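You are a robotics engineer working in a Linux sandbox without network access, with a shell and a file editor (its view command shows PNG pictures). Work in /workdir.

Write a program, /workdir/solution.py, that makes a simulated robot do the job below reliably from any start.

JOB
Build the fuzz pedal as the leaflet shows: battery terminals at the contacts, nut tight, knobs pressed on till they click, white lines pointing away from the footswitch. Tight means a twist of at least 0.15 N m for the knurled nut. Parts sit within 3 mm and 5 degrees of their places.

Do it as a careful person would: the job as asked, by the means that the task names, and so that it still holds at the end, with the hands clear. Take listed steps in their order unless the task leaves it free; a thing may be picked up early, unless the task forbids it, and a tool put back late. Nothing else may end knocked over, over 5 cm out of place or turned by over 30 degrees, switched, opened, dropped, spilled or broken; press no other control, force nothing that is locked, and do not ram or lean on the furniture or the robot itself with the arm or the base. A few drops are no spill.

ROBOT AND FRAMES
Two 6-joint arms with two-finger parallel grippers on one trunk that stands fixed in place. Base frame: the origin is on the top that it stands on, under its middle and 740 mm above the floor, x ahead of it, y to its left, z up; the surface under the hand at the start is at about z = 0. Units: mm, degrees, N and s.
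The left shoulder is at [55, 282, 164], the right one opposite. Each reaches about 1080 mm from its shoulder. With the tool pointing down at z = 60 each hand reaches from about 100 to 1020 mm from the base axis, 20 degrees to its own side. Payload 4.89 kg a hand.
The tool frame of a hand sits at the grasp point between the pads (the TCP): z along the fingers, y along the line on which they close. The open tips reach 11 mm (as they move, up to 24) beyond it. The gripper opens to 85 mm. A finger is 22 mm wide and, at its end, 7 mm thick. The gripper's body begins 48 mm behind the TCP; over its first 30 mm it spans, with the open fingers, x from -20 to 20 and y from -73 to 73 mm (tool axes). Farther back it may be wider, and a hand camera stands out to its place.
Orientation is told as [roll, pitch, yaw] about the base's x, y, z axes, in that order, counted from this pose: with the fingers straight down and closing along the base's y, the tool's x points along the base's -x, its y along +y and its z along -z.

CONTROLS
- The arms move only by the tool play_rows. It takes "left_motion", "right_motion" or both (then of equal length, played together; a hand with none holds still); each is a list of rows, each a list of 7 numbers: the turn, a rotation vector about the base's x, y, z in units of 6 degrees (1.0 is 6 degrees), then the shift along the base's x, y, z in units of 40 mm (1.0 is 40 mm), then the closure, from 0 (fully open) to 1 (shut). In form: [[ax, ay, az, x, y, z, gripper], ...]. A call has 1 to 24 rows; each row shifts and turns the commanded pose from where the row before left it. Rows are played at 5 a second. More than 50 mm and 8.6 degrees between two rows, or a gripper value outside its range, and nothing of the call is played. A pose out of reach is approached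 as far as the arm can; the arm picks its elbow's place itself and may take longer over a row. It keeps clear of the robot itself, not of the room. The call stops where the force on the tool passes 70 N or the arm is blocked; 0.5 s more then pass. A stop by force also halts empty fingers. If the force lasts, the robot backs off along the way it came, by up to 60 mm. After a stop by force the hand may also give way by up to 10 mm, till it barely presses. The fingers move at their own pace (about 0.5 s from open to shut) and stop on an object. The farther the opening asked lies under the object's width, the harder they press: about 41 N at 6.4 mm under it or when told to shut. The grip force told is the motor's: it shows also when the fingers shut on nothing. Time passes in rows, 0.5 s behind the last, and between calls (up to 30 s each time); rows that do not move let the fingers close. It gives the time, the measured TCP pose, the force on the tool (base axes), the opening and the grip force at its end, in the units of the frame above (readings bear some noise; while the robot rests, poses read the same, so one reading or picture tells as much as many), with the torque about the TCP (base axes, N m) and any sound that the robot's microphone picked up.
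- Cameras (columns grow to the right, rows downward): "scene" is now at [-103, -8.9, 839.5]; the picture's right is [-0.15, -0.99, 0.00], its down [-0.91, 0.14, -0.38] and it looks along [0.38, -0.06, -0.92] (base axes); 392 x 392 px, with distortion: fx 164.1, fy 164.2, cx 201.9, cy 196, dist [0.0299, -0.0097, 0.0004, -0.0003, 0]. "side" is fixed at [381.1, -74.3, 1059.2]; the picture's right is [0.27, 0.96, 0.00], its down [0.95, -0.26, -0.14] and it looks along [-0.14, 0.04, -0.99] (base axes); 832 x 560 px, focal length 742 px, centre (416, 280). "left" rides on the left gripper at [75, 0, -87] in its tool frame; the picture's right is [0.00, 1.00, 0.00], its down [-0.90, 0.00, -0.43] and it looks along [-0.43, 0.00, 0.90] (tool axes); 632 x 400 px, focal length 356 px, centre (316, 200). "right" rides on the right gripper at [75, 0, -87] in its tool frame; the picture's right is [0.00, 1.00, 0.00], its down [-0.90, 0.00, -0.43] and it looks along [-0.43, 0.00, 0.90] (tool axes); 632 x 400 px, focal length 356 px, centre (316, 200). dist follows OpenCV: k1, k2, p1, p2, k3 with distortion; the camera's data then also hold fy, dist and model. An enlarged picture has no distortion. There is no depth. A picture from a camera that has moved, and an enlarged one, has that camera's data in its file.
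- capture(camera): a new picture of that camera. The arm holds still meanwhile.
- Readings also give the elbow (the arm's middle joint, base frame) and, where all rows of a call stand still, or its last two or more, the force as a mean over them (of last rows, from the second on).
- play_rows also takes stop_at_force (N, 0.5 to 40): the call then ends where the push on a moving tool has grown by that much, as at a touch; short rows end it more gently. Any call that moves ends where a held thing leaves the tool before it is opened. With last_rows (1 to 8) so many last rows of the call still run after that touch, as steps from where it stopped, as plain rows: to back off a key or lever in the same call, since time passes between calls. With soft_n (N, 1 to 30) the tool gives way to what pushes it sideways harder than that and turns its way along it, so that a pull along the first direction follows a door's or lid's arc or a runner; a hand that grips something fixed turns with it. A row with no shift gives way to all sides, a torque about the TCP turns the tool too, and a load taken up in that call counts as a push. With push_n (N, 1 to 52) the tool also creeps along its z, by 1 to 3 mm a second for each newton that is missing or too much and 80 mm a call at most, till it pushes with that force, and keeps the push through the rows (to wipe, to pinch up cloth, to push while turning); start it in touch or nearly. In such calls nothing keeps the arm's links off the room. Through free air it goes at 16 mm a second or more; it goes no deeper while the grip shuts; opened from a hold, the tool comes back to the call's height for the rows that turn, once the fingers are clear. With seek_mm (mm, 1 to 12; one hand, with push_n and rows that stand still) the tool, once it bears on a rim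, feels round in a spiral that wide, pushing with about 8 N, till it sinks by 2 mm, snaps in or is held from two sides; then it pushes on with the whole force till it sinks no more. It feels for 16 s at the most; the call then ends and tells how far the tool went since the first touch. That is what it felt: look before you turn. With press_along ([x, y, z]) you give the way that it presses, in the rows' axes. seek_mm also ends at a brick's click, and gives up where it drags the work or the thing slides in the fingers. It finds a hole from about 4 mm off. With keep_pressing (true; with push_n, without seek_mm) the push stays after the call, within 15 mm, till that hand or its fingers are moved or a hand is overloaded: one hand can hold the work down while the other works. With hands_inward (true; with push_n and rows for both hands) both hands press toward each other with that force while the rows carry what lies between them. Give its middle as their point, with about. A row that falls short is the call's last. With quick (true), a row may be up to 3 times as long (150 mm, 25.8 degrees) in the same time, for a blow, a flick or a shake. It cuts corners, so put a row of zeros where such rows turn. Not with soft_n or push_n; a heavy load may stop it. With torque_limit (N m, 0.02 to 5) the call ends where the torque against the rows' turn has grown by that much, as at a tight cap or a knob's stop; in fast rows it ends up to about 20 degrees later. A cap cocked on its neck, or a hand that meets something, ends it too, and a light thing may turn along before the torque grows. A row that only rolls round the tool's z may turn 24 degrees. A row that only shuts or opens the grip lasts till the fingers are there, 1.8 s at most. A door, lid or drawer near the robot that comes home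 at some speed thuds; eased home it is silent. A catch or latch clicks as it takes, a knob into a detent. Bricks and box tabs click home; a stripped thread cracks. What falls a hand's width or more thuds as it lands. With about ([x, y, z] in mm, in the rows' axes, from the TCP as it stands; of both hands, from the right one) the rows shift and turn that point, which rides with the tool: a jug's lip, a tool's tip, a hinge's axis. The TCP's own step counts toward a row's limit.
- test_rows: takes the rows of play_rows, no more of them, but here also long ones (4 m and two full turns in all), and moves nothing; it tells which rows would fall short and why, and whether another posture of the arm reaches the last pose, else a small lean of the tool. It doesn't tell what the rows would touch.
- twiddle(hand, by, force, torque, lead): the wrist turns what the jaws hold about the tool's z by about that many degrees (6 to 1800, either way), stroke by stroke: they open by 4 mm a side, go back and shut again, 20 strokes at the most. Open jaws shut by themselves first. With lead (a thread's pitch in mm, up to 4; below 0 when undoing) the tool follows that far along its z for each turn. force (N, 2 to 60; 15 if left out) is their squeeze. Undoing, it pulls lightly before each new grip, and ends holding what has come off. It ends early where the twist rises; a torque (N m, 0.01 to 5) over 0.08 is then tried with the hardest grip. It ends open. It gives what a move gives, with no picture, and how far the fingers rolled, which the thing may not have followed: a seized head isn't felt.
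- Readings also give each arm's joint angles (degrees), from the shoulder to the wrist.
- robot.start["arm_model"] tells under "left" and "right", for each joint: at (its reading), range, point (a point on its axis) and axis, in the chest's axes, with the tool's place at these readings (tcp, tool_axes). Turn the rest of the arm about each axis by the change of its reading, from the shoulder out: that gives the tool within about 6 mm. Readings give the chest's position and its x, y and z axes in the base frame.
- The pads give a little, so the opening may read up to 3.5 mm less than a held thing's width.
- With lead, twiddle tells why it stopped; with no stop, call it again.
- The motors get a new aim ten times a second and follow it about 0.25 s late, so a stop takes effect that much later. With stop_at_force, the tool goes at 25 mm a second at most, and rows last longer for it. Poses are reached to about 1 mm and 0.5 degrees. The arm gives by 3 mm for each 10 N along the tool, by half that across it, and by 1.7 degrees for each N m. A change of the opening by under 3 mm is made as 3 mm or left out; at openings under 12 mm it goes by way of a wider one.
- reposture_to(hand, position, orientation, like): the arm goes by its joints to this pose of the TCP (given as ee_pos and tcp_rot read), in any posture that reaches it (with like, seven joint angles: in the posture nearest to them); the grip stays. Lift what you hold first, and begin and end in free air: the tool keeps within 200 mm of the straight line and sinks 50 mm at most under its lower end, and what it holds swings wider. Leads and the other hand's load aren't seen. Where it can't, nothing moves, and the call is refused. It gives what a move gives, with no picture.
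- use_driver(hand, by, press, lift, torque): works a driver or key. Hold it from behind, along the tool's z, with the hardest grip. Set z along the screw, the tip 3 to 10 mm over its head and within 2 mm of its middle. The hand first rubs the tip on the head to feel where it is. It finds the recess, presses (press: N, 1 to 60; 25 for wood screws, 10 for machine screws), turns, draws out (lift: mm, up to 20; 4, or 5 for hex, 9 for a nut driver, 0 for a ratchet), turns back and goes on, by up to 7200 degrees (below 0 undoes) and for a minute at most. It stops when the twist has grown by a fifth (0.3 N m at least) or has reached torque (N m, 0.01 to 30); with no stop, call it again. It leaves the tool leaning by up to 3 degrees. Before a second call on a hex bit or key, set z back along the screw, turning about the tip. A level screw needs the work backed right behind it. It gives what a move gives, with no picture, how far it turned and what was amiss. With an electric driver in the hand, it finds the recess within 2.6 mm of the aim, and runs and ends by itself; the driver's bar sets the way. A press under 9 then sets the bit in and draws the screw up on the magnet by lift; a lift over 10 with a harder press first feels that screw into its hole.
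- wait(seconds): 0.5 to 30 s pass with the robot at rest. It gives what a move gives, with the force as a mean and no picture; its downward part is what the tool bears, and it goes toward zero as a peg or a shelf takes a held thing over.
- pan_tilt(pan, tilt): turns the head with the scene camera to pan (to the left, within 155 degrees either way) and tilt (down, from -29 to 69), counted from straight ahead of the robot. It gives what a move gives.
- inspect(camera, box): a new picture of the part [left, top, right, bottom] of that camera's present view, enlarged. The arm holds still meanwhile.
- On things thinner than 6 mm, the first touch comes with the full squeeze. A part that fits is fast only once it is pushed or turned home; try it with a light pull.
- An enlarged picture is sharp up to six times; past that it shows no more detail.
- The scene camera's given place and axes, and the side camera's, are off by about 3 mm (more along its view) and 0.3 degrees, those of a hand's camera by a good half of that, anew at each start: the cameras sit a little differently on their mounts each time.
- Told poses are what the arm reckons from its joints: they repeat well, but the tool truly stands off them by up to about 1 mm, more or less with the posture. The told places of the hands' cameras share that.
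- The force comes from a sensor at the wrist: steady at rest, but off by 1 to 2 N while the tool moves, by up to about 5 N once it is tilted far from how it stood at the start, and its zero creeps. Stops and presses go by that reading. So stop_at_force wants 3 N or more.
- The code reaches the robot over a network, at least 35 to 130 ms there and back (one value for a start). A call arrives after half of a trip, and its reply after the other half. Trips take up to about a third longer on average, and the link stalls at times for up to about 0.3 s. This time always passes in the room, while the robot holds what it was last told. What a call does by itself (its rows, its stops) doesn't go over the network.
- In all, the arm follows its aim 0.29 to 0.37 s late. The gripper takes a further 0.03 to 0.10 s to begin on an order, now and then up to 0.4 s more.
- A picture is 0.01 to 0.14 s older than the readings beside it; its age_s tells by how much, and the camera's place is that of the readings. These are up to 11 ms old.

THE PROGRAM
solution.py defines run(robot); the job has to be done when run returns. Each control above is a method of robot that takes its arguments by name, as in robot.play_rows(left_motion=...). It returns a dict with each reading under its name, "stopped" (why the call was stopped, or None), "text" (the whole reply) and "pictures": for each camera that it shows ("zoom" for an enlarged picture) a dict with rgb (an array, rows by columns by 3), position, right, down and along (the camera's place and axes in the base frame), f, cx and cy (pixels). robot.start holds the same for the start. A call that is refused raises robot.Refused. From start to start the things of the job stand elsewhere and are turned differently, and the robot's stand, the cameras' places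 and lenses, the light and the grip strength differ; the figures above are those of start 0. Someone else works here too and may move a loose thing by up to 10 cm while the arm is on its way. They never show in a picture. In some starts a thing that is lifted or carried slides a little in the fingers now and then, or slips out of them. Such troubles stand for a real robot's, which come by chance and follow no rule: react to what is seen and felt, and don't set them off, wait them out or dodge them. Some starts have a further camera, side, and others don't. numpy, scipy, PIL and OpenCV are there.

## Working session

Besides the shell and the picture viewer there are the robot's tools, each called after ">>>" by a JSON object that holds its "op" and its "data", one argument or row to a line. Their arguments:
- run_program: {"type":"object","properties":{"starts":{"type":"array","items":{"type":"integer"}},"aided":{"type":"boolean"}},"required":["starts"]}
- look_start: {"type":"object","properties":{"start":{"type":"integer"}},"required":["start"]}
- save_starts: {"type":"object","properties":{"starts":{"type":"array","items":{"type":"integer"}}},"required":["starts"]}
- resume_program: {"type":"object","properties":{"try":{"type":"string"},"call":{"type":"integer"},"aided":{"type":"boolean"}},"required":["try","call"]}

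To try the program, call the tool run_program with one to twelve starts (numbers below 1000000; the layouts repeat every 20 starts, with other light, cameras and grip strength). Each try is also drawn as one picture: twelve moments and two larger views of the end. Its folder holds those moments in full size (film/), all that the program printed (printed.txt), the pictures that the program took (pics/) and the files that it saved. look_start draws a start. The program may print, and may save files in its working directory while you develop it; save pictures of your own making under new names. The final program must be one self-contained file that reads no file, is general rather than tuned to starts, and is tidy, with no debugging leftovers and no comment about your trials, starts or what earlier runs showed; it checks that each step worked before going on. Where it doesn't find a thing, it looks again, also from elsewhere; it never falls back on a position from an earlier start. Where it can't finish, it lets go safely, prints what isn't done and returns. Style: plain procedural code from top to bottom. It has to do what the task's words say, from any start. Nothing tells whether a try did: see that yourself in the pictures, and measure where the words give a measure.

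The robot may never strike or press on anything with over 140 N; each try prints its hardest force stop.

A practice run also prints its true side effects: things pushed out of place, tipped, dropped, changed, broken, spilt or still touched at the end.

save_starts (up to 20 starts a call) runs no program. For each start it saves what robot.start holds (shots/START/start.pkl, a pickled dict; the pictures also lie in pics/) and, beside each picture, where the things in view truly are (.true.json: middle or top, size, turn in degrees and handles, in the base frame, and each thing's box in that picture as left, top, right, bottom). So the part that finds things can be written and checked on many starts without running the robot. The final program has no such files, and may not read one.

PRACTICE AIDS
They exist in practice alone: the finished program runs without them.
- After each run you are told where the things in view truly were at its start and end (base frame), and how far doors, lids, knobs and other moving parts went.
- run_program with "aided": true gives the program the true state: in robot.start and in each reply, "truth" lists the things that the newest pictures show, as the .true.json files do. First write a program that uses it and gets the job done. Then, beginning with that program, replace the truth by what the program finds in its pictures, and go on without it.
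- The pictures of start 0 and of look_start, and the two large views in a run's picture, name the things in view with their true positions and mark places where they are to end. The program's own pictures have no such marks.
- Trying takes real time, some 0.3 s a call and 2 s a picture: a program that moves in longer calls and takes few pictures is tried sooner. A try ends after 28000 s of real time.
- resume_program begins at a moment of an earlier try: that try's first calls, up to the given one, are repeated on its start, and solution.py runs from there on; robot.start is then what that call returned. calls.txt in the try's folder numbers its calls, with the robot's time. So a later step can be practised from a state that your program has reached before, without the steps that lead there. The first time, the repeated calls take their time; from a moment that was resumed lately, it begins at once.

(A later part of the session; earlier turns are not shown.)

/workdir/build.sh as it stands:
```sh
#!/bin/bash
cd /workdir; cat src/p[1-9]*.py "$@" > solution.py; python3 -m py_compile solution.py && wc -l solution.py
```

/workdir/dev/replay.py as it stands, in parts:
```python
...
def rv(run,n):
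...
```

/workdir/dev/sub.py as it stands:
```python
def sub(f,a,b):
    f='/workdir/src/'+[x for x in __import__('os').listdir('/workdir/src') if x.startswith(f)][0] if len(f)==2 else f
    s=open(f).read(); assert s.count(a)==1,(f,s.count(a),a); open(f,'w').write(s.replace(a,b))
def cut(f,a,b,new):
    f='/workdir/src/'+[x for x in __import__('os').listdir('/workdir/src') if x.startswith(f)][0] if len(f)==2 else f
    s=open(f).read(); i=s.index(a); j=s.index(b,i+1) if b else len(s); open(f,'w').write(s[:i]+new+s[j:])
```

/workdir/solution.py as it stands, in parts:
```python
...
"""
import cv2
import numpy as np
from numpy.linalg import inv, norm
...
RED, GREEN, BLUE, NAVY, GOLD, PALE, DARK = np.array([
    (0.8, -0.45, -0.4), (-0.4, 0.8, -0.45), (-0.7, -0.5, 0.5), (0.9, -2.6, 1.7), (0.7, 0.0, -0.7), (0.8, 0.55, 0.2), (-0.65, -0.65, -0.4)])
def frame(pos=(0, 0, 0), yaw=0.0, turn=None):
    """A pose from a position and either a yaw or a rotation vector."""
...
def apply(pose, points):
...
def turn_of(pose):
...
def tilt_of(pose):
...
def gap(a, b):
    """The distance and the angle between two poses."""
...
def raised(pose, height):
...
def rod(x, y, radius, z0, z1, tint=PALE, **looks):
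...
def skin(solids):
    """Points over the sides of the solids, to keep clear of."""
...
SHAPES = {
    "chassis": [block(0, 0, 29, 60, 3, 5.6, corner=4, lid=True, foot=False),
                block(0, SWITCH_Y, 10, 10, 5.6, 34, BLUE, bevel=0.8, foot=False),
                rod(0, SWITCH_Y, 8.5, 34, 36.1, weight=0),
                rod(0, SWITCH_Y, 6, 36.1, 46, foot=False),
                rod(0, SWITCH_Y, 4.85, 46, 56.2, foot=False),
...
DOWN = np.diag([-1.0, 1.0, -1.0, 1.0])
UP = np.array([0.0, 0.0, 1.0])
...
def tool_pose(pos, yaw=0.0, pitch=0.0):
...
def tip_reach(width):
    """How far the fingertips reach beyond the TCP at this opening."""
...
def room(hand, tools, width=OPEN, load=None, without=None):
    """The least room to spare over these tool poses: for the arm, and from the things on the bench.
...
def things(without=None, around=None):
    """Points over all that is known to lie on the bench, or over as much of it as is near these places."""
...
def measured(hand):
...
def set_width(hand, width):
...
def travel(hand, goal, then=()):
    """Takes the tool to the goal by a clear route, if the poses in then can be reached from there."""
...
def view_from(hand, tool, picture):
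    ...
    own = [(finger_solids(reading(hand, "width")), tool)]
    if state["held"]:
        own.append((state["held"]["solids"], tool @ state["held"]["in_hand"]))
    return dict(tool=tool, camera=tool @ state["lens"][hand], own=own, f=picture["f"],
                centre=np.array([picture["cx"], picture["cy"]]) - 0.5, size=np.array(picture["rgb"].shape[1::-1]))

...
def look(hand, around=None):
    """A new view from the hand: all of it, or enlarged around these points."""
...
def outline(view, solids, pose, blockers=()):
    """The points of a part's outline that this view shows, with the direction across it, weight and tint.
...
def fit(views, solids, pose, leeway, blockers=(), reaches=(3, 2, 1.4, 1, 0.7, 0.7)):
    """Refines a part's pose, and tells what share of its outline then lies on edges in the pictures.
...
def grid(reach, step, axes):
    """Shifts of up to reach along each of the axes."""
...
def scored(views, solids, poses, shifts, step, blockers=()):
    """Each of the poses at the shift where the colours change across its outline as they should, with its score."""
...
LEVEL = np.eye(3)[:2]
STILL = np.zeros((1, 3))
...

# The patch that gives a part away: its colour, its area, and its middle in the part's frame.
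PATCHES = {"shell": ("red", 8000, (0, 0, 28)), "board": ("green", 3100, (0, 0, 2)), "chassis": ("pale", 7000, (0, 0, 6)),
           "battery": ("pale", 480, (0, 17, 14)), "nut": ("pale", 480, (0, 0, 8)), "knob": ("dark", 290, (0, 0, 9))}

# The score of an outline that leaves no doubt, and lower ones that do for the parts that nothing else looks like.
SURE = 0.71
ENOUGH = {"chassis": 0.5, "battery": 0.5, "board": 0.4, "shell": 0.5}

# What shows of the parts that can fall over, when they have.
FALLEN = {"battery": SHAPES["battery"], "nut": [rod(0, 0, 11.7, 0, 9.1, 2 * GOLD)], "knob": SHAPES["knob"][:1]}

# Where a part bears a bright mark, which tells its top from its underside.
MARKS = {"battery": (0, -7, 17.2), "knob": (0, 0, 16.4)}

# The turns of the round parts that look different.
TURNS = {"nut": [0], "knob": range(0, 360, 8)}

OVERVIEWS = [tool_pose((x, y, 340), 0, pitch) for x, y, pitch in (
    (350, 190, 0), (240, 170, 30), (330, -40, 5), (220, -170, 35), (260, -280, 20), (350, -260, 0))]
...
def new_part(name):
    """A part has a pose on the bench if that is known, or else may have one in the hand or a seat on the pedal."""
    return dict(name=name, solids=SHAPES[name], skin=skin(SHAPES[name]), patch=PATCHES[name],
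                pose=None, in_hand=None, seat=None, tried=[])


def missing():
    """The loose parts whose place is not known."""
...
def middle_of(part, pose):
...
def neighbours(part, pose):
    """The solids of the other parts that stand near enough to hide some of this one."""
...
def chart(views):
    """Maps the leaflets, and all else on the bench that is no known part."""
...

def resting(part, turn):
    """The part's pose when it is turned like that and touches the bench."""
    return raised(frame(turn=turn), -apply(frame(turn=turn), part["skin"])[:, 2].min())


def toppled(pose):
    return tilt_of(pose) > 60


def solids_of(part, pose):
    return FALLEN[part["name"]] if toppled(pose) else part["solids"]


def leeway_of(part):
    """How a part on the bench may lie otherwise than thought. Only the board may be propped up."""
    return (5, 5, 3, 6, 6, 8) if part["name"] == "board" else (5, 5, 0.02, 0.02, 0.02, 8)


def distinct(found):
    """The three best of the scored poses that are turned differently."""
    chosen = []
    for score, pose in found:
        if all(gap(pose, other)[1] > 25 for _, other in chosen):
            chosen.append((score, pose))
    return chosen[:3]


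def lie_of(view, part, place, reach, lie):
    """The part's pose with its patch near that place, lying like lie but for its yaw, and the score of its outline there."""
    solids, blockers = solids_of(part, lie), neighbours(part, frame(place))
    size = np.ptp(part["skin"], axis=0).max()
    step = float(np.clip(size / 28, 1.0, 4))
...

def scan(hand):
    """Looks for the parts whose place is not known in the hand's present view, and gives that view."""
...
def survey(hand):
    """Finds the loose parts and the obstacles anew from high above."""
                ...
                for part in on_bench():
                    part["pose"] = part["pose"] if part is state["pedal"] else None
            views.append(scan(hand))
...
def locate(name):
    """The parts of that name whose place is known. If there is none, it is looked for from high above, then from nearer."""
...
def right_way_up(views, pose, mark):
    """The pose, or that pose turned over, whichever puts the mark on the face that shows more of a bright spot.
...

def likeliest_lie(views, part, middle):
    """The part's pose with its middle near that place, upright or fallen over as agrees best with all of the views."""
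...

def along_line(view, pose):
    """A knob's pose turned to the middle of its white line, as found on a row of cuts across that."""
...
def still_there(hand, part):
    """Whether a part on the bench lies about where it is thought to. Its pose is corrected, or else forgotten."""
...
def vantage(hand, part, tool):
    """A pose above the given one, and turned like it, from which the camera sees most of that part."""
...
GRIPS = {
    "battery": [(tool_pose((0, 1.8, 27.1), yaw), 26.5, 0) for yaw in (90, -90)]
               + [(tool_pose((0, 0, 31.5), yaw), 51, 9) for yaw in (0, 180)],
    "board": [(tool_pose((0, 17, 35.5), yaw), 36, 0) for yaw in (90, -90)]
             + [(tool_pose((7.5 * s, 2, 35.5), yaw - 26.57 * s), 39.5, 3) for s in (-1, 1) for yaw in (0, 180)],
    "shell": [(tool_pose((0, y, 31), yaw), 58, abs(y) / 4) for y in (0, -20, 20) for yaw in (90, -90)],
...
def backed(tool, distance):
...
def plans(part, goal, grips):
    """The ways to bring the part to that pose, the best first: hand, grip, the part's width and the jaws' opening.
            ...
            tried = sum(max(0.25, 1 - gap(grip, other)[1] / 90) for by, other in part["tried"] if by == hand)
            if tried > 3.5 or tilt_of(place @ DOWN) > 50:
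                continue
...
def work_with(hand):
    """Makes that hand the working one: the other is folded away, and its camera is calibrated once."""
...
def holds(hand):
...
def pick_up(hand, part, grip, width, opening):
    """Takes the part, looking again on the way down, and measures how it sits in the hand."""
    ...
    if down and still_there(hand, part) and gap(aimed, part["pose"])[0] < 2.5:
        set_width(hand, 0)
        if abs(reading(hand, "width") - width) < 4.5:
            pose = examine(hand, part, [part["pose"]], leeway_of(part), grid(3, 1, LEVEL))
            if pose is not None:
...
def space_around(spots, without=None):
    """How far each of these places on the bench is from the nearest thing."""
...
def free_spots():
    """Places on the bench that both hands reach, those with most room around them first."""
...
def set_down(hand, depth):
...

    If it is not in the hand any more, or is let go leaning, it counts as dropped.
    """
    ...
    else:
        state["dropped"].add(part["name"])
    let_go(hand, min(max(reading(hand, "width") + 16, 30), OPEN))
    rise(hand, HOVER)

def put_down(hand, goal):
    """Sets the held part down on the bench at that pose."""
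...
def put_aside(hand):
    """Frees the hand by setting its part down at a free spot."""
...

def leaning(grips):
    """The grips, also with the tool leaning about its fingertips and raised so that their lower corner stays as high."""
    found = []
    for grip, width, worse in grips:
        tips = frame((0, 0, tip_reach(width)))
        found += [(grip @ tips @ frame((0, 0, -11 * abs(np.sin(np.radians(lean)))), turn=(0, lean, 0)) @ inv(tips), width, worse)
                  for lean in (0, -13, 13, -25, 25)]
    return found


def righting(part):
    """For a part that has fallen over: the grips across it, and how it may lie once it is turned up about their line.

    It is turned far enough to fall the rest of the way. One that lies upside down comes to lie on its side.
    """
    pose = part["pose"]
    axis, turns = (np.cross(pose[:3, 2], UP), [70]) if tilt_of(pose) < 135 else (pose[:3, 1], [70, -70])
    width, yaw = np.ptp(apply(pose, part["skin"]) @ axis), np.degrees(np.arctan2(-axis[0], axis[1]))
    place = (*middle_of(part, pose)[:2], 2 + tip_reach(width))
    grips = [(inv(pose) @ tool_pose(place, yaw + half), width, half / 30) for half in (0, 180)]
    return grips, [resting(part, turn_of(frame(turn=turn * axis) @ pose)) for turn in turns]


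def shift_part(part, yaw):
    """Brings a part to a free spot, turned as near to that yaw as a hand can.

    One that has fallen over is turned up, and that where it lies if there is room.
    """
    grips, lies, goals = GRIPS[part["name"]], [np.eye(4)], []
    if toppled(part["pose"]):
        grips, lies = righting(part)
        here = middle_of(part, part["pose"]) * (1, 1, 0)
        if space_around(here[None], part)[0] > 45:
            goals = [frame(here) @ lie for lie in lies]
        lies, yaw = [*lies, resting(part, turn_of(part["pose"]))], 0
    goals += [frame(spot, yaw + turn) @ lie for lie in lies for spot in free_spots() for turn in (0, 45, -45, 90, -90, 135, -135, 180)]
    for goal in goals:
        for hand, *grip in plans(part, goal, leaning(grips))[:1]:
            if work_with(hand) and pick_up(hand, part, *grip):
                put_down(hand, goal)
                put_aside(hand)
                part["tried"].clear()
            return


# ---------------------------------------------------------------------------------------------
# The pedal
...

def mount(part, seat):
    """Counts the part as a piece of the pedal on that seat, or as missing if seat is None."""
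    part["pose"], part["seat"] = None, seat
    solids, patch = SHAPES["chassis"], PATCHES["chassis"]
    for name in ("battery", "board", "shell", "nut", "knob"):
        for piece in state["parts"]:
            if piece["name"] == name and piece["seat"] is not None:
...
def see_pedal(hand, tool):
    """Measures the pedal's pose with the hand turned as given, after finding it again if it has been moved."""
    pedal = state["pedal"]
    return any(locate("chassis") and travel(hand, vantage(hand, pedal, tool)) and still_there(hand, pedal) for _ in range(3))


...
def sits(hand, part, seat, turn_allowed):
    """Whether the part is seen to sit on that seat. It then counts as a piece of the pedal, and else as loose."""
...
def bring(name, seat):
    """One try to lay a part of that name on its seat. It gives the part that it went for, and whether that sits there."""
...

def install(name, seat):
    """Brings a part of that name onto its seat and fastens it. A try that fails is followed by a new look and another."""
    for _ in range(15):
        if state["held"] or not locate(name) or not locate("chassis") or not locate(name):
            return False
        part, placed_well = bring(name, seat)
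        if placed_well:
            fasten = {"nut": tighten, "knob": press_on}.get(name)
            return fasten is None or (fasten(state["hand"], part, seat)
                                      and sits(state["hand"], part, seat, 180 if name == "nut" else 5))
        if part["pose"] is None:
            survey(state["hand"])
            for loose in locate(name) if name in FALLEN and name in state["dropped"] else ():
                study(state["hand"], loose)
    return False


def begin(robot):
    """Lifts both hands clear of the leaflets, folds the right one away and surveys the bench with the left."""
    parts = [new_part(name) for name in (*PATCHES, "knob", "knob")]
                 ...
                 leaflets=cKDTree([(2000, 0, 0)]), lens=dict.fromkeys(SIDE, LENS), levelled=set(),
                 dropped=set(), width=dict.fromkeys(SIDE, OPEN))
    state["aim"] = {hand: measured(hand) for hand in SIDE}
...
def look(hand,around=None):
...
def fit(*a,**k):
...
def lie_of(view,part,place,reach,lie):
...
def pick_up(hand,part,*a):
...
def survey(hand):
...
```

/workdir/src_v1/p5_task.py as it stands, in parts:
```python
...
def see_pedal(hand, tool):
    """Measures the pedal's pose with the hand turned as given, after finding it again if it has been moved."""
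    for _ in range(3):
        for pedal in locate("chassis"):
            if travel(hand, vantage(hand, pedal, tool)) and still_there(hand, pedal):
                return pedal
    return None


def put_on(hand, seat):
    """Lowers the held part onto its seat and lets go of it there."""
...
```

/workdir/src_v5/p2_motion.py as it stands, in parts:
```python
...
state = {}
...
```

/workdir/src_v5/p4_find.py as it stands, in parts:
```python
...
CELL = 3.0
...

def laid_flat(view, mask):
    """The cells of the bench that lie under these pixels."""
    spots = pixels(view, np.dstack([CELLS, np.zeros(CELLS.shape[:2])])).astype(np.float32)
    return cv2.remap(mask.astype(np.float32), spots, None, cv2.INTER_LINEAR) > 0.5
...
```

```bash
cd /workdir; cat > /tmp/e1.py <<'EOF'
exec(open('dev/sub.py').read())
sub('p4','''def laid_flat(view, mask):
    """The cells of the bench that lie under these pixels."""
    spots = pixels(view, np.dstack([CELLS, np.zeros(CELLS.shape[:2])])).astype(np.float32)''','''def laid_flat(view, mask, height=0):
    """The cells of the bench that lie under these pixels, if these show things at that height."""
    spots = pixels(view, np.dstack([CELLS, np.full(CELLS.shape[:2], height)])).astype(np.float32)''')
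EOF
python3 /tmp/e1.py
cat > dev/sus.py <<'EOF'
exec(open('dev/replay.py').read())
def cases(pat):
    for run in sorted(glob.glob(pat)):
        L=open(run+'/trace.txt').read().split('\n'); last=None
        for i,l in enumerate(L):
            m=re.search(r'exam .* v(\d+)',l)
            if m: last=int(m[1])
            m=re.search(r'#### dropped (\w+)',l)
            if m:
                name=m[1]; W=[]; T=None
                for k in L[i:]:
                    w=re.search(r'whole v(\d+)',k)
                    if w and len(W)<6: W.append(int(w[1]))
                    w=re.search(r'#### missing %s (.*)'%name,k)
                    if w and T is None: T=[t[0] for t in eval(w[1])]
                    w=re.search(r'(study|exam) %s .*?\((\S+) (\S+) (\S+)\|.* err \['%name,k)
                    if w and T is None: T=[[float(w[2]),float(w[3]),float(w[4])+8]]
                    if T is not None and len(W)==6: break
                e=rv(run[5:],last)[1]
                yield run[5:],name,W,T,[p for p in e[-1] if p is not e[1]]
TINTS={"red":RED,"green":GREEN,"pale":PALE,"dark":DARK}
def suspects(views, part):
    colour, area, _ = part["patch"]
    alike = [([s for s in p["solids"] if s["tint"] @ TINTS[colour] > 0.4], p["pose"]) for p in on_bench()]
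    masks = [colours(view) for view in views]
    patches = [mask[colour] & ~covered(view, alike, 1.5) for view, mask in zip(views, masks)]
    bare = np.any([laid_flat(view, mask["bench"]) for view, mask in zip(views, masks)], axis=0)
    heights, size, votes = np.arange(6, 70, 6), int(area ** 0.5 / CELL) | 1, []
    for height in heights:
        seen = sum(laid_flat(view, mask["any"], height) for view, mask in zip(views, masks))
        share = sum(laid_flat(view, patch, height) for view, patch in zip(views, patches)) / (seen + 0.7)
        votes.append(cv2.blur(share, (size, size)) - cv2.blur(share, (3 * size, 3 * size)))
    best, places = np.max(votes, axis=0) * ~(behind(bare) | at_feet(CELLS)), []
    while best.max() > 0.05 and len(places) < 6:
        cell = np.unravel_index(best.argmax(), best.shape)
        places.append(np.r_[CELLS[cell], heights[np.argmax(votes, axis=0)[cell]], best.max()])
        best *= norm(CELLS - CELLS[cell], axis=-1) > size * CELL
    return places
if __name__=='__main__':
  np.set_printoptions(precision=2,suppress=True,linewidth=200)
  for run,name,W,T,parts in cases('runs/037*'):
    state['parts']=parts; t=time.time()
    P=suspects([rv(run,n)[0] for n in W],new_part(name))
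    d=[min(norm(p[:2]-np.array(q)[:2]) for q in T) for p in P] if T else []
    print(run[-2:],name,T and T[0],' | '.join('%s%d %d %d %.2f'%('*' if T and d[i]<30 else '',*p) for i,p in enumerate(P)))
EOF
python3 dev/sus.py
```

```text
40 battery [247.1, 132.7, 8.0] *231 138 6 0.56 | 468 81 24 0.51 | 483 -210 6 0.50 | 468 189 18 0.49 | 657 -453 60 0.47 | 657 237 60 0.45
40 board [387.7, 63.4, 7.7] *384 66 6 0.42 | 363 12 66 0.16
40 shell None 273 -21 66 0.30 | 297 63 6 0.19 | 468 -54 66 0.14 | 264 -108 6 0.13 | 558 -258 6 0.12 | 471 -141 66 0.09
43 battery [164.0, 98.2, 8.0] *177 111 12 0.49 | 540 222 6 0.42 | 504 66 66 0.42 | 507 -12 60 0.39 | 528 -9 36 0.39 | 522 51 36 0.38
43 board [426.2, 82.7, 9.0] *420 81 6 0.46 | 396 27 66 0.18
43 shell [261.9, -132.0, 8.0] *273 -132 18 0.55 | -60 -276 66 0.27 | 657 -204 18 0.17 | 531 -27 66 0.15 | 531 -117 66 0.11 | 189 -156 6 0.10
43 nut [408.4, -14.0, 8.0] *408 -15 12 0.41 | 540 219 6 0.41 | 504 63 66 0.40 | 246 405 18 0.39 | 513 90 48 0.39 | 504 -12 66 0.38
43 knob [518.7, -224.0, 8.0] 255 507 6 0.46 | 333 144 18 0.45 | 297 507 6 0.45 | 351 480 60 0.40 | 378 480 60 0.39 | 543 -510 60 0.38
44 battery [251.0, 68.0, 17.0] *237 57 18 0.49 | 249 405 6 0.47 | 513 39 66 0.45 | 531 186 36 0.43 | 549 -216 6 0.40 | 246 378 60 0.40
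47 battery [270.5, 108.4, 25.2] *288 117 12 0.56 | 492 -207 12 0.50 | 507 84 24 0.44 | -60 -390 6 0.42 | 534 357 18 0.42 | -24 -351 66 0.42
47 board [423.6, -62.5, 11.7] *420 -66 6 0.38 | 393 -15 66 0.07 | 384 -111 66 0.05
47 shell [370.6, -50.5, 8.0] *372 -54 12 0.51 | 501 -48 66 0.17 | 555 -228 6 0.14 | -60 -111 36 0.14 | 405 27 6 0.08 | 492 -150 66 0.08
49 battery [190.2, -12.0, 8.0] *195 3 12 0.55 | 468 -207 6 0.47 | 492 78 30 0.47 | 471 45 66 0.41 | 507 189 24 0.40 | 477 -36 36 0.39
49 board [147.6, -160.9, 8.6] *150 -162 6 0.24 | 171 -108 66 0.09
49 shell [204.7, -111.8, 8.0] *213 -117 12 0.51 | -60 -258 66 0.36 | 480 -45 66 0.20 | 465 -147 66 0.15 | 519 -225 12 0.12 | -60 54 36 0.09
49 nut [462.0, 170.8, 8.0] 468 -207 6 0.48 | 495 81 24 0.47 | *462 171 6 0.42 | 471 45 66 0.42 | 510 192 24 0.41 | 477 -30 36 0.38
49 knob [415.1, -94.5, 8.0] -60 -315 6 0.47 | -45 -309 24 0.47 | 537 -510 54 0.45 | 336 144 6 0.42 | 378 486 54 0.39 | -21 -294 66 0.39
51 battery [85.5, 180.0, 8.0] *81 162 18 0.51 | 474 279 12 0.46 | 477 171 24 0.46 | 510 -117 12 0.41 | 480 114 30 0.40 | 246 447 24 0.39
51 board [406.9, 151.7, 9.2] *405 147 6 0.41 | 396 90 48 0.10 | 354 174 66 0.05
51 shell [320.3, 40.4, 8.0] *327 48 6 0.49 | 507 -90 66 0.18 | 489 39 66 0.16 | 312 -39 66 0.11 | 315 135 6 0.09 | -60 165 66 0.06
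51 nut [360.7, 185.5, 8.0] 480 171 24 0.48 | 477 279 12 0.44 | *363 186 6 0.43 | 504 -108 24 0.41 | -60 -336 6 0.41 | 246 450 18 0.41
51 knob [320.0, -133.0, 8.0] -60 -315 6 0.50 | 294 507 6 0.47 | *231 -3 48 0.47 | 252 507 6 0.46 | 531 -510 54 0.46 | 333 144 12 0.45
54 battery [407.0, 39.5, 25.2] *399 57 12 0.59 | 657 -462 60 0.46 | 456 240 12 0.46 | 432 -159 6 0.45 | 441 120 30 0.45 | 657 -432 60 0.44
54 board [270.2, -16.5, 9.1] *273 -18 6 0.29 | 267 39 66 0.06 | 276 -75 66 0.06
54 shell [437.8, -287.8, 8.0] *435 -297 6 0.49 | 657 -255 30 0.17 | 435 0 66 0.16 | 429 -117 66 0.13 | 519 -273 6 0.12 | 351 -273 66 0.11
54 nut [352.0, -65.0, 43.0] 456 237 18 0.47 | 444 120 24 0.45 | 429 -159 12 0.45 | *351 -63 48 0.42 | 654 -306 66 0.41 | 441 75 30 0.41
58 battery [315.0, 117.0, 12.0] *300 120 12 0.59 | 510 303 18 0.47 | 249 456 6 0.43 | 534 -84 12 0.42 | 246 390 48 0.41 | 495 153 60 0.41
```

```bash
cd /workdir; grep -A3 "#### dropped" runs/037_start5[14]/trace.txt | cut -c1-170 | head -50; grep -n -i -B1 -A3 "left the\|leaves\|slip" runs/035_start57/trace.txt runs/035_start62/trace.txt runs/035_start65/trace.txt | cut -c1-190 | head -40
```

```text
runs/037_start51/trace.txt:62   #### dropped battery row 6 of 24
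runs/037_start51/trace.txt-63   . r 1 (233.9 32.6 133.6|-65.9 t0.3) F [0.7, 0.0, 0.4] Tz 0.0 w 0.0 23.5  
runs/037_start51/trace.txt-63   < travel right (242.1 24.9 135.0|-73.8 t0.1) = False
runs/037_start51/trace.txt-66   exam chassis share 0.85 score 0.82 (196.8 37.6 -0.0|16.3 t0.0) n708  moved 0.2 0.0  v021 err [-0.2 -0.4 -0. ] 0.3 tt0
--
runs/037_start51/trace.txt:158   #### dropped board row 1 of 7
runs/037_start51/trace.txt-159   . r 1 (266.7 83.9 134.8|105.9 t0.5) F [0.2, 0.2, 1.3] Tz -0.01 w 0.0 25.2  
runs/037_start51/trace.txt-159   < travel right (267.1 83.6 135.0|105.9 t0.2) = False
runs/037_start51/trace.txt-162   exam chassis share 0.80 score 0.63 (196.4 38.0 0.0|16.2 t0.0) n777  moved 0.7 0.0  v049 err [-0.6  0.   0. ] 0.2 tt0
--
runs/037_start51/trace.txt:231   #### dropped shell row 4 of 6
runs/037_start51/trace.txt-232   . r 1 (273.8 59.4 134.9|106.2 t0.0) F [0.6, 0.9, 0.4] Tz 0.01 w 0.0 24.6  
runs/037_start51/trace.txt-232   < travel right (273.8 59.2 135.0|106.0 t0.2) = False
runs/037_start51/trace.txt-235   exam chassis share 0.85 score 0.44 (196.6 37.7 0.0|15.9 t0.0) n584  moved 0.6 0.1  v074 err [-0.4  0.7  0. ] -0.1 tt0
--
runs/037_start51/trace.txt:341   #### dropped nut row 4 of 10
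runs/037_start51/trace.txt-342   . l 1 (221.7 43.6 134.9|16.2 t0.2) F [-0.8, -0.5, -1.5] Tz 0.0 w 0.0 26.2  
runs/037_start51/trace.txt-342   < travel left (221.6 43.5 135.0|16.2 t0.1) = False
runs/037_start51/trace.txt-345   exam chassis share 0.81 score 0.80 (197.9 36.8 0.0|16.4 t0.0) n391  moved 0.5 0.1  v115 err [ 0.9 -0.1  0. ] 0.4 tt0
--
runs/037_start51/trace.txt:548   #### dropped knob row 12 of 22
runs/037_start51/trace.txt-549   . l 1 (183.9 16.3 134.7|-133.8 t0.2) F [-0.7, -1.7, -1.3] Tz -0.02 w 0.0 26.2  
runs/037_start51/trace.txt-549   < travel left (183.3 17.0 135.0|-133.7 t0.1) = False
runs/037_start51/trace.txt-552   exam chassis share 0.70 score 0.66 (200.4 35.2 -0.0|16.4 t0.0) n464  moved 0.3 0.2  v152 err [ 0.4 -0.8 -0. ] -0.6 tt0
--
runs/037_start54/trace.txt:56   #### dropped battery row 8 of 10
runs/037_start54/trace.txt-57   . l 1 (386.8 -100.9 135.0|-92.0 t0.2) F [-0.3, 0.8, 0.1] Tz 0.01 w 0.0 20.9  
runs/037_start54/trace.txt-57   < travel left (387.5 -100.3 135.0|-92.0 t0.1) = False
runs/037_start54/trace.txt-60   exam chassis share 0.63 score 0.73 (348.4 -74.8 -0.0|178.4 t0.0) n676  moved 0.8 0.3  v023 err [ 0.4 -0.8 -0. ] 0.4 tt0
--
runs/037_start54/trace.txt:276   #### dropped board row 6 of 23
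runs/037_start54/trace.txt-277   . r 1 (347.6 -50.2 134.2|88.6 t0.8) F [0.2, -0.6, 0.4] Tz -0.02 w 0.0 17.1  
runs/037_start54/trace.txt-277   < travel right (348.6 -49.9 135.0|88.5 t1.0) = False
runs/037_start54/trace.txt-280   exam chassis share 0.74 score 0.88 (347.6 -74.6 -0.0|178.2 t0.0) n746  moved 0.4 0.1  v091 err [-0.4 -0.6 -0. ] 0.2 tt0
--
runs/037_start54/trace.txt:353   #### dropped shell row 2 of 13
runs/037_start54/trace.txt-354   . r 1 (269.1 -48.4 134.8|88.4 t0.1) F [0.6, -1.7, 0.2] Tz -0.02 w 0.0 21.1  
runs/037_start54/trace.txt-354   < travel right (269.6 -47.9 135.0|88.3 t0.1) = False
runs/037_start54/trace.txt-357   exam chassis share 0.78 score 0.68 (348.0 -75.6 -0.0|178.3 t0.0) n656  moved 0.9 0.1  v119 err [-0.  -1.6 -0. ] 0.3 tt0
--
runs/037_start54/trace.txt:467   #### dropped nut row 21 of 24
runs/037_start54/trace.txt-468   . r 1 (358.6 -88.6 133.8|-53.7 t0.2) F [0.4, -0.1, -0.1] Tz -0.01 w 0.0 20.5  
runs/037_start54/trace.txt-468   < travel right (360.9 -96.4 135.0|-61.6 t0.2) = False
runs/037_start54/trace.txt-471   exam chassis share 0.66 score 0.74 (348.6 -74.2 -0.0|178.2 t0.0) n377  moved 0.5 0.0  v160 err [ 0.6 -0.2 -0. ] 0.2 tt0
runs/035_start57/trace.txt-65-116  > put_on left (0.0 0.0 5.6|0.0 t0.0) t=116
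runs/035_start57/trace.txt:66:118   . l 8 (220.0 -144.0 134.1|-93.1 t0.3) F [-0.3, -0.2, -0.6] Tz 0.02 w 0.0 33.0 STOP stopped in row 8 (left hand): the held thing left the tool;  
runs/035_start57/trace.txt-67-118   < travel left (220.0 -140.9 135.0|-93.5 t0.3) = False
runs/035_start57/trace.txt-68-121   exam chassis share 0.86 score 0.63 (141.8 -111.0 -0.0|-3.7 t0.0) n689  moved 0.2 0.1  v039 
runs/035_start57/trace.txt-69-121   < check_hold left = False
--
runs/035_start62/trace.txt-122-215   . l 24 push=23 pres=[0, 0, -1] torq=0.1 (436.3 152.3 77.0|-148.4 t0.1) F [-5.7, 2.8, 24.6] Tz 0.03 w 14.9 3.4  
runs/035_start62/trace.txt:123:216   . l 1 (436.3 152.2 78.1|-148.4 t0.0) F [0.1, 0.3, -0.5] Tz 0.01 w 18.1 0.1 STOP stopped in row 1 (left hand): the held thing left the tool;  
runs/035_start62/trace.txt-124-220   . l 24 push=23 pres=[0, 0, -1] torq=0.1 (436.5 152.1 76.0|-148.5 t0.3) F [-6.2, 2.9, 24.4] Tz 0.03 w 14.9 2.9  
runs/035_start62/trace.txt:125:221   . l 1 (436.7 151.9 76.9|-148.7 t0.2) F [0.4, 0.2, 0.0] Tz 0.01 w 18.1 0.0 STOP stopped in row 1 (left hand): the held thing left the tool;  
runs/035_start62/trace.txt-126-225   . l 24 push=23 pres=[0, 0, -1] torq=0.1 (437.0 152.2 75.4|-148.7 t0.1) F [-5.1, 2.5, 21.2] Tz 0.04 w 14.9 3.4  
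runs/035_start62/trace.txt:127:226   . l 1 (436.9 152.0 75.3|-148.7 t0.2) F [0.4, -0.4, 0.4] Tz 0.01 w 18.4 0.1 STOP stopped in row 1 (left hand): the held thing left the tool;  
runs/035_start62/trace.txt-128-233   exam chassis share 0.64 score 0.73 (449.5 115.9 0.0|-160.6 t0.0) n460  moved 0.5 0.3  v071 
runs/035_start62/trace.txt-129-236   exam chassis share 0.62 score 0.66 (449.1 116.1 0.0|-160.6 t0.0) n376  moved 0.4 0.0  v072 
runs/035_start62/trace.txt-130-238   . l 4 stop=4 (436.7 152.0 78.4|131.3 t0.1) F [-0.2, 0.4, -0.5] Tz 0.0 w 18.4 0.1  
--
runs/035_start62/trace.txt-155-297    . l 4 (439.2 150.3 71.7|-58.1 t0.8) F [0.4, -10.7, 51.6] Tz 0.26 w 11.1 2.4  
runs/035_start62/trace.txt:156:298    . l 4 (439.5 150.5 71.9|-59.4 t0.9) F [0.6, -0.8, 2.8] Tz 0.02 w 10.0 0.0 STOP stopped in row 1 (left hand): the held thing left the tool;  
runs/035_start62/trace.txt-157-299   < twist_hard = [0.24 0.23 0.11]
runs/035_start62/trace.txt-158-302  < tighten = True
runs/035_start62/trace.txt-159-302  > sits left nut (0.0 -38.0 38.6|0.0 t0.0) 180 t=397
--
runs/035_start62/trace.txt-201-375  > put_on left (-15.0 38.0 41.3|0.0 t0.0) t=468
runs/035_start62/trace.txt:202:377   . l 24 (389.2 15.9 126.3|-34.5 t0.1) F [-0.1, 0.1, -0.2] Tz 0.02 w 0.0 30.5 STOP stopped in row 19 (left hand): the held thing left the tool; heard: thud
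runs/035_start62/trace.txt-203-377   < travel left (449.3 116.2 135.0|17.7 t0.2) = False
runs/035_start62/trace.txt-204-380   exam chassis share 0.78 score 0.85 (448.8 116.4 0.1|-163.5 t0.0) n522  moved 0.5 0.0  v099 
runs/035_start62/trace.txt-205-380   < check_hold left = False
--
runs/035_start62/trace.txt-273-496   > put_down left (390.0 -90.0 2.9|93.4 t20.0) t=591
runs/035_start62/trace.txt:274:498    . l 24 (229.1 57.8 105.1|52.6 t28.0) F [-0.8, -0.6, 0.2] Tz -0.07 w 0.0 33.2 STOP stopped in row 6 (left hand): the held thing left the tool;  
runs/035_start62/trace.txt-275-498    < travel left (390.3 -102.5 43.8|-84.8 t45.0) = False
runs/035_start62/trace.txt-276-498   > put_aside left t=593
runs/035_start62/trace.txt-277-500  > survey left t=596
--
runs/035_start62/trace.txt-312-574   > put_down right (210.0 90.0 2.9|-80.5 t20.0) t=673
runs/035_start62/trace.txt:313:576    . r 24 (275.1 33.4 105.2|25.0 t37.3) F [0.5, -0.1, 0.8] Tz 0.0 w 0.0 30.3 STOP stopped in row 20 (right hand): the held thing left the tool 
runs/035_start62/trace.txt-314-576    < travel right (207.6 102.5 43.4|98.6 t45.0) = False
runs/035_start62/trace.txt-315-576   > put_aside right t=678
runs/035_start62/trace.txt-316-578  > survey right t=680
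--
```

```bash
cd /workdir; cat > /tmp/e2.py <<'EOF'
exec(open('dev/sub.py').read())
cut('p4','# The patch that gives a part away','# Where a part bears a bright mark','''# The patch that gives a part away: its colour, its area, and its middle in the part's frame.
PATCHES = {"shell": ("red", 8000, (0, 0, 28)), "board": ("green", 3100, (0, 0, 2)), "chassis": ("pale", 7000, (0, 0, 6)),
           "battery": ("pale", 480, (0, 17, 14)), "nut": ("pale", 480, (0, 0, 8)), "knob": ("dark", 290, (0, 0, 9))}
TINTS = {"red": RED, "green": GREEN, "pale": PALE, "dark": DARK}

# The score that a part's outline must reach in a picture. It is high for those that other things look like.
ENOUGH = {"chassis": 0.5, "battery": 0.5, "board": 0.4, "shell": 0.5, "nut": 0.71, "knob": 0.71}

# How a part may lie after a fall: its turns about its x and its y axis.
LEANS = (0, -15, 15, -30, 30)
LIES = {"battery": (LEANS, range(0, 180, 30)), "board": (LEANS, LEANS), "shell": (LEANS, LEANS),
        "nut": ([0], range(0, 91, 18)), "knob": ([0], range(0, 181, 18))}

# What shows of a part that has fallen over, where that is not the same.
FALLEN = {"nut": [rod(0, 0, 11.7, 0, 9.1, 2 * GOLD)], "knob": SHAPES["knob"][:1]}

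''')
sub('p4','''    """A part has a pose on the bench if that is known, or else may have one in the hand or a seat on the pedal."""
    return dict(name=name, solids=SHAPES[name], skin=skin(SHAPES[name]), patch=PATCHES[name],
                pose=None, in_hand=None, seat=None, tried=[])''','''    """A part has a pose on the bench if that is known, or else may have one in the hand or a seat on the pedal.

    Once it has been handled, left_at is where a hand last had it.
    """
    return dict(name=name, solids=SHAPES[name], skin=skin(SHAPES[name]), patch=PATCHES[name],
                pose=None, in_hand=None, seat=None, left_at=None, tried=[])''')
cut('p4','def resting(part, turn):','def leeway_of','''def resting(part, turn):
    """The part's pose when it is turned like that and touches the bench."""
    return raised(frame(turn=turn), -apply(frame(turn=turn), part["skin"])[:, 2].min())


def levelled(part, pose):
    """The nearest pose in which the part lies flat on the bench."""
    axis = pose[:3, np.abs(pose[2, :3]).argmax()]
    turn = Rotation.align_vectors([UP], [axis * np.sign(axis[2])])[0].as_rotvec(degrees=True)
    lie = resting(part, turn_of(frame(turn=turn) @ pose))
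    return frame((middle_of(part, pose) - middle_of(part, lie)) * (1, 1, 0)) @ lie


def toppled(pose):
    return pose[2, 2] < np.abs(pose[2, :3]).max()


def solids_of(part, pose):
    return FALLEN.get(part["name"], part["solids"]) if toppled(pose) else part["solids"]


def size_of(part):
    return np.ptp(part["skin"], axis=0).max()


def plain(part, pose):
    """The part's solids without its small details."""
    return [s for s in solids_of(part, pose) if s["half"].max() > size_of(part) / 18]


''')
cut('p4','def lie_of(view','def scan(hand)','''def judge(views, part, pose, blockers):
    """The score of the part's outline at this pose, which is less if much of that is out of sight."""
    solids, shown, whole = solids_of(part, pose), 0, 1
    for view in views:
        shown += outline(view, solids, pose, blockers)[2].sum()
        whole += outline(dict(view, own=(), centre=view["centre"] + 5000, size=view["size"] + 10000), solids, pose)[2].sum()
    return search(views, solids, [pose], STILL, 0.8, blockers)[0][0] * min(1, 1.25 * shown / whole)


def best_fit(views, part, poses, leeway, step, blockers):
    """The best of the poses once each is fitted to the views, with its score. They may be off by about step."""
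    reaches = (2 * step, 1.5 * step, step, 1.5, 1, 1)
    fitted = [fit(views, solids_of(part, pose), pose, leeway, blockers, reaches)[0] for _, pose in poses]
    return max(((judge(views, part, pose, blockers), pose) for pose in fitted), key=lambda found: found[0])


def recognise(hand, part, place, reach):
    """Looks closely at a patch. It gives the part's pose if that stands there."""
    radius = norm(part["skin"][:, :2] - part["patch"][2][:2], axis=1).max()
    views = [look(hand, place + grid(1, 1, LEVEL) * (radius + reach + 6))]
    solids, blockers, step = plain(part, frame()), neighbours(part, frame(place)), np.clip(size_of(part) / 28, 1.0, 4)
    centred = frame(np.multiply(part["patch"][2], (-1, -1, 0)))
    poses = [frame((*place[:2], 0), yaw) @ centred for yaw in TURNS.get(part["name"], range(0, 360, 8))]
    found = distinct(search(views, solids, poses, grid(reach, step, LEVEL), step, blockers))
    if part["name"] == "board":
        leans = [frame((0, 0, 0.55 * tilt), turn=tilt * frame(yaw=way)[:3, 0]) for tilt in (14, 28) for way in range(0, 360, 45)]
        propped = [pose @ lean for _, pose in found for lean in leans]
        found += search(views, solids, propped, grid(12, step, LEVEL), step, blockers)[:3]
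    score, pose = best_fit(views, part, found, leeway_of(part), step, blockers)
    return pose if score > ENOUGH[part["name"]] else None


''')
sub('p4','''                    part["pose"] = part["pose"] if part is state["pedal"] else None''','''                    if part is not state["pedal"] and part["left_at"] is None:
                        part["pose"] = None''')
cut('p4','def likeliest_lie(','def along_line','''def likeliest_lie(views, part, place):
    """The part's pose with its patch near that place, any way up, that agrees best with all of the views, with its score."""
    blockers, step, found = neighbours(part, frame(place)), np.clip(size_of(part) / 14, 1.6, 6), []
    for pitch, roll in product(*LIES[part["name"]]):
        lie = frame(turn=(pitch, 0, 0)) @ frame(turn=(0, roll, 0)) @ frame(np.negative(part["patch"][2]))
        poses = [frame(place, yaw) @ lie for yaw in range(0, 360, 15)]
        shifts = grid(6 + 2 * step, step, np.diag([1, 1, 2]))
        shifts = np.unique(np.maximum(shifts, (-99, -99, -apply(poses[0], part["skin"])[:, 2].min())), axis=0)
        found += search(views[::len(views) // 5 + 1], plain(part, lie), poses, shifts, step, blockers)
    found.sort(key=lambda scored: -scored[0])
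    score, pose = best_fit(views, part, distinct(found), (8, 8, 8, 15, 15, 15), step, blockers)
    if np.all(np.less(gap(pose, levelled(part, pose)), (2.5, 6))):
        score, pose = best_fit(views, part, [(score, levelled(part, pose))], leeway_of(part), 1, blockers)
    return score, right_way_up(views, pose, MARKS[part["name"]]) if part["name"] in MARKS else pose


def study(hand, part, place):
    """Looks at a place from all round. It gives the part's pose if that lies there."""
    tools = [tool_pose((*place[:2], 150), yaw) @ frame((50, 0, 0)) for yaw in range(-150, 180, 60)]
    around = place + grid(1, 1, np.eye(3)) * (12 + 0.7 * size_of(part))
    views = [look(hand, around) for tool in tools if travel(hand, tool)]
    score, pose = likeliest_lie(views, part, place) if len(views) > 1 else (0, None)
    return pose if score > 0.85 * ENOUGH[part["name"]] else None


def suspects(views, part):
    """Places on and above the bench where the views agree on a patch of the part's colour, the likeliest first."""
    colour, area, _ = part["patch"]
    alike = [([s for s in p["solids"] if s["tint"] @ TINTS[colour] > 0.4], p["pose"]) for p in on_bench()]
    masks = [(view, colours(view), ~covered(view, alike, 1.5)) for view in views]
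    heights, size, votes = np.arange(6, 70, 6), int(area ** 0.5 / CELL) | 1, []
    for height in heights:
        seen = sum(laid_flat(view, mask["any"], height) for view, mask, _ in masks)
        share = sum(laid_flat(view, mask[colour] & unknown, height) for view, mask, unknown in masks) / (seen + 0.7)
        votes.append(cv2.blur(share, (size, size)) - cv2.blur(share, (3 * size, 3 * size)))
    spots = np.dstack([CELLS, heights[np.argmax(votes, axis=0)]])
    merit = np.max(votes, axis=0) * ~at_feet(CELLS) * (state["leaflets"].query(spots)[0] > 8)
    if part["left_at"] is not None:
        merit /= 1 + (norm(CELLS - part["left_at"], axis=-1) / 200) ** 2
    places = []
    while merit.max() > 0.04 and len(places) < 4:
        places.append(spots.reshape(-1, 3)[merit.argmax()])
        merit *= norm(CELLS - places[-1][:2], axis=-1) > 0.6 * size_of(part) + 10
    return places


def hunt(hand, part):
    """Looks for a part that may have fallen, and may lie any way up and on other things."""
    views = [look(hand) for tool in OVERVIEWS if travel(hand, tool)]
    places, pedal = suspects(views, part) if views else [], state["pedal"]["pose"]
    if part["name"] == "battery" and pedal is not None:
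        places += list(apply(pedal, [(0, y, 22) for y in (35, 5, -25)]))
    for place in places:
        part["pose"] = study(hand, part, place)
        if part["pose"] is not None:
            part["left_at"] = part["pose"][:2, 3]
            break
    if len(views) == len(OVERVIEWS) and part["pose"] is not None:
        chart(views)


''')
sub('p1','import cv2\n','from itertools import product\n\nimport cv2\n')
# task
sub('p5','''    if state["held"]:
        state["held"]["in_hand"], state["held"] = None, None
''','''    if state["held"]:
        state["held"].update(in_hand=None, left_at=measured(hand)[:2, 3])
        state["held"] = None
''')
sub('p5','''    If it is not in the hand any more, or is let go leaning, it counts as dropped.''','''    If it is not in the hand any more, or is let go leaning, it counts as missing.''')
sub('p5','''    else:
        state["dropped"].add(part["name"])
''','')
sub('p5','''                 dropped=set(), width=''','''                 width=''')
cut('p5','def leaning(grips):','def shift_part','''def leaning(grips):
    """The grips, also with the tool leaning about its fingertips and raised so that their lower corner stays as high."""
    found = []
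    for grip, width, worse in grips:
        tips = frame((0, 0, tip_reach(width)))
        found += [(grip @ tips @ frame((0, 0, -11 * abs(np.sin(np.radians(lean)))), turn=(0, lean, 0)) @ inv(tips), width, worse)
                  for lean in (0, -13, 13, -25, 25)]
    return found


def righting(part):
    """For a part that has fallen over: the grips across it, and how it may lie once it is turned up about their line.

    It is turned far enough to fall the rest of the way. One that lies upside down comes to lie on its side.
    """
    pose = levelled(part, part["pose"])
    axis, turns = (np.cross(pose[:3, 2], UP), [70]) if tilt_of(pose) < 135 else (pose[:3, 1], [70, -70])
    width, yaw = np.ptp(apply(pose, part["skin"]) @ axis), np.degrees(np.arctan2(-axis[0], axis[1]))
    place = (*middle_of(part, pose)[:2], 2 + tip_reach(width))
    grips = [(inv(pose) @ tool_pose(place, yaw + half), width, half / 30) for half in (0, 180)]
    return grips, [resting(part, turn_of(frame(turn=turn * axis) @ pose)) for turn in turns] + [resting(part, turn_of(pose))]


''')
cut('p5','def shift_part','# ----','''def shift_part(part, yaw):
    """Brings a part to a free spot, turned as near to that yaw as a hand can.

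    One that has fallen over is turned up, and that where it lies if there is room.
    """
    grips, lies, goals = GRIPS[part["name"]], [np.eye(4)], []
    if toppled(part["pose"]):
        (grips, lies), yaw = righting(part), 0
        here = middle_of(part, part["pose"]) * (1, 1, 0)
        if space_around(here[None], part)[0] > 45:
            goals = [frame(here) @ lie for lie in lies[:-1]]
    shallow = [(backed(grip, 0.3 * np.ptp(part["skin"][:, 2])), width, worse + 6) for grip, width, worse in grips]
    goals += [frame(spot, yaw + turn) @ lie for lie in lies for spot in free_spots() for turn in (0, 45, -45, 90, -90, 135, -135, 180)]
    for goal in goals:
        for hand, *grip in plans(part, goal, leaning(grips + shallow))[:1]:
            if work_with(hand) and pick_up(hand, part, *grip):
                put_down(hand, goal)
                put_aside(hand)
                part["tried"].clear()
            return


''')
sub('p5','''            if tried > 3.5 or tilt_of(place @ DOWN) > 50:''','''            tips = apply(pick, grid(1, 1, np.diag([11, width / 2 + 7, 0])[:2]) + tip_reach(width) * UP)
            if tried > 3.5 or tilt_of(place @ DOWN) > 50 or tips[:, 2].min() < 0.5:''')
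sub('p5','''    pedal = state["pedal"]
    return any(locate("chassis") and travel(hand, vantage(hand, pedal, tool)) and still_there(hand, pedal) for _ in range(3))
''','''    for _ in range(3):
        there = locate("chassis") and travel(hand, vantage(hand, state["pedal"], tool))
        if state["pedal"]["pose"] is None or (state["held"] and not holds(hand)):
            break
        if there and still_there(hand, state["pedal"]):
            return True
    return False
''')
sub('p5','''    mount(part, seat)
    found = see_pedal(hand, state["aim"][hand])
    mount(part, None)
    if not found:
        return False
''','''    before = state["pedal"]["pose"]
    mount(part, seat)
    found = see_pedal(hand, state["aim"][hand])
    mount(part, None)
    if not found:
        state["pedal"]["pose"] = before
        return False
''')
cut('p5','def install(','def begin','''def install(name, seat):
    """Brings a part of that name onto its seat and fastens it. A try that fails is followed by a new look and another."""
    for _ in range(15):
        for part in missing():
            if part["name"] == name and (part["left_at"] is not None or not locate(name)):
                hunt(state["hand"], part)
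        if state["held"] or not locate(name) or not locate("chassis") or not locate(name):
            return False
        part, placed_well = bring(name, seat)
        if placed_well:
            fasten = {"nut": tighten, "knob": press_on}.get(name)
            return fasten is None or (fasten(state["hand"], part, seat)
                                      and sits(state["hand"], part, seat, 180 if name == "nut" else 5))
        if part["pose"] is None and part["left_at"] is None:
            survey(state["hand"])
    return False


''')
sub('p5','''        set_width(hand, 0)
        if abs(reading''','''        set_width(hand, 0)
        part["left_at"] = aimed[:2, 3]
        if abs(reading''')
EOF
python3 /tmp/e2.py && ./build.sh && python3 -m pyflakes solution.py; grep -n "levelled" src/*.py
```

```text
1554 solution.py
src/p4_find.py:160:def levelled(part, pose):
src/p4_find.py:303:    if np.all(np.less(gap(pose, levelled(part, pose)), (2.5, 6))):
src/p4_find.py:304:        score, pose = best_fit(views, part, [(score, levelled(part, pose))], leeway_of(part), 1, blockers)
src/p5_task.py:204:    pose = levelled(part, part["pose"])
src/p5_task.py:275:    if hand not in state["levelled"] and travel(hand, vantage(hand, pedal, tool)) and still_there(hand, pedal):
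src/p5_task.py:279:            state["levelled"].add(hand)
src/p5_task.py:490:                 leaflets=cKDTree([(2000, 0, 0)]), lens=dict.fromkeys(SIDE, LENS), levelled=set(),
python3.13: No module named pyflakes
```

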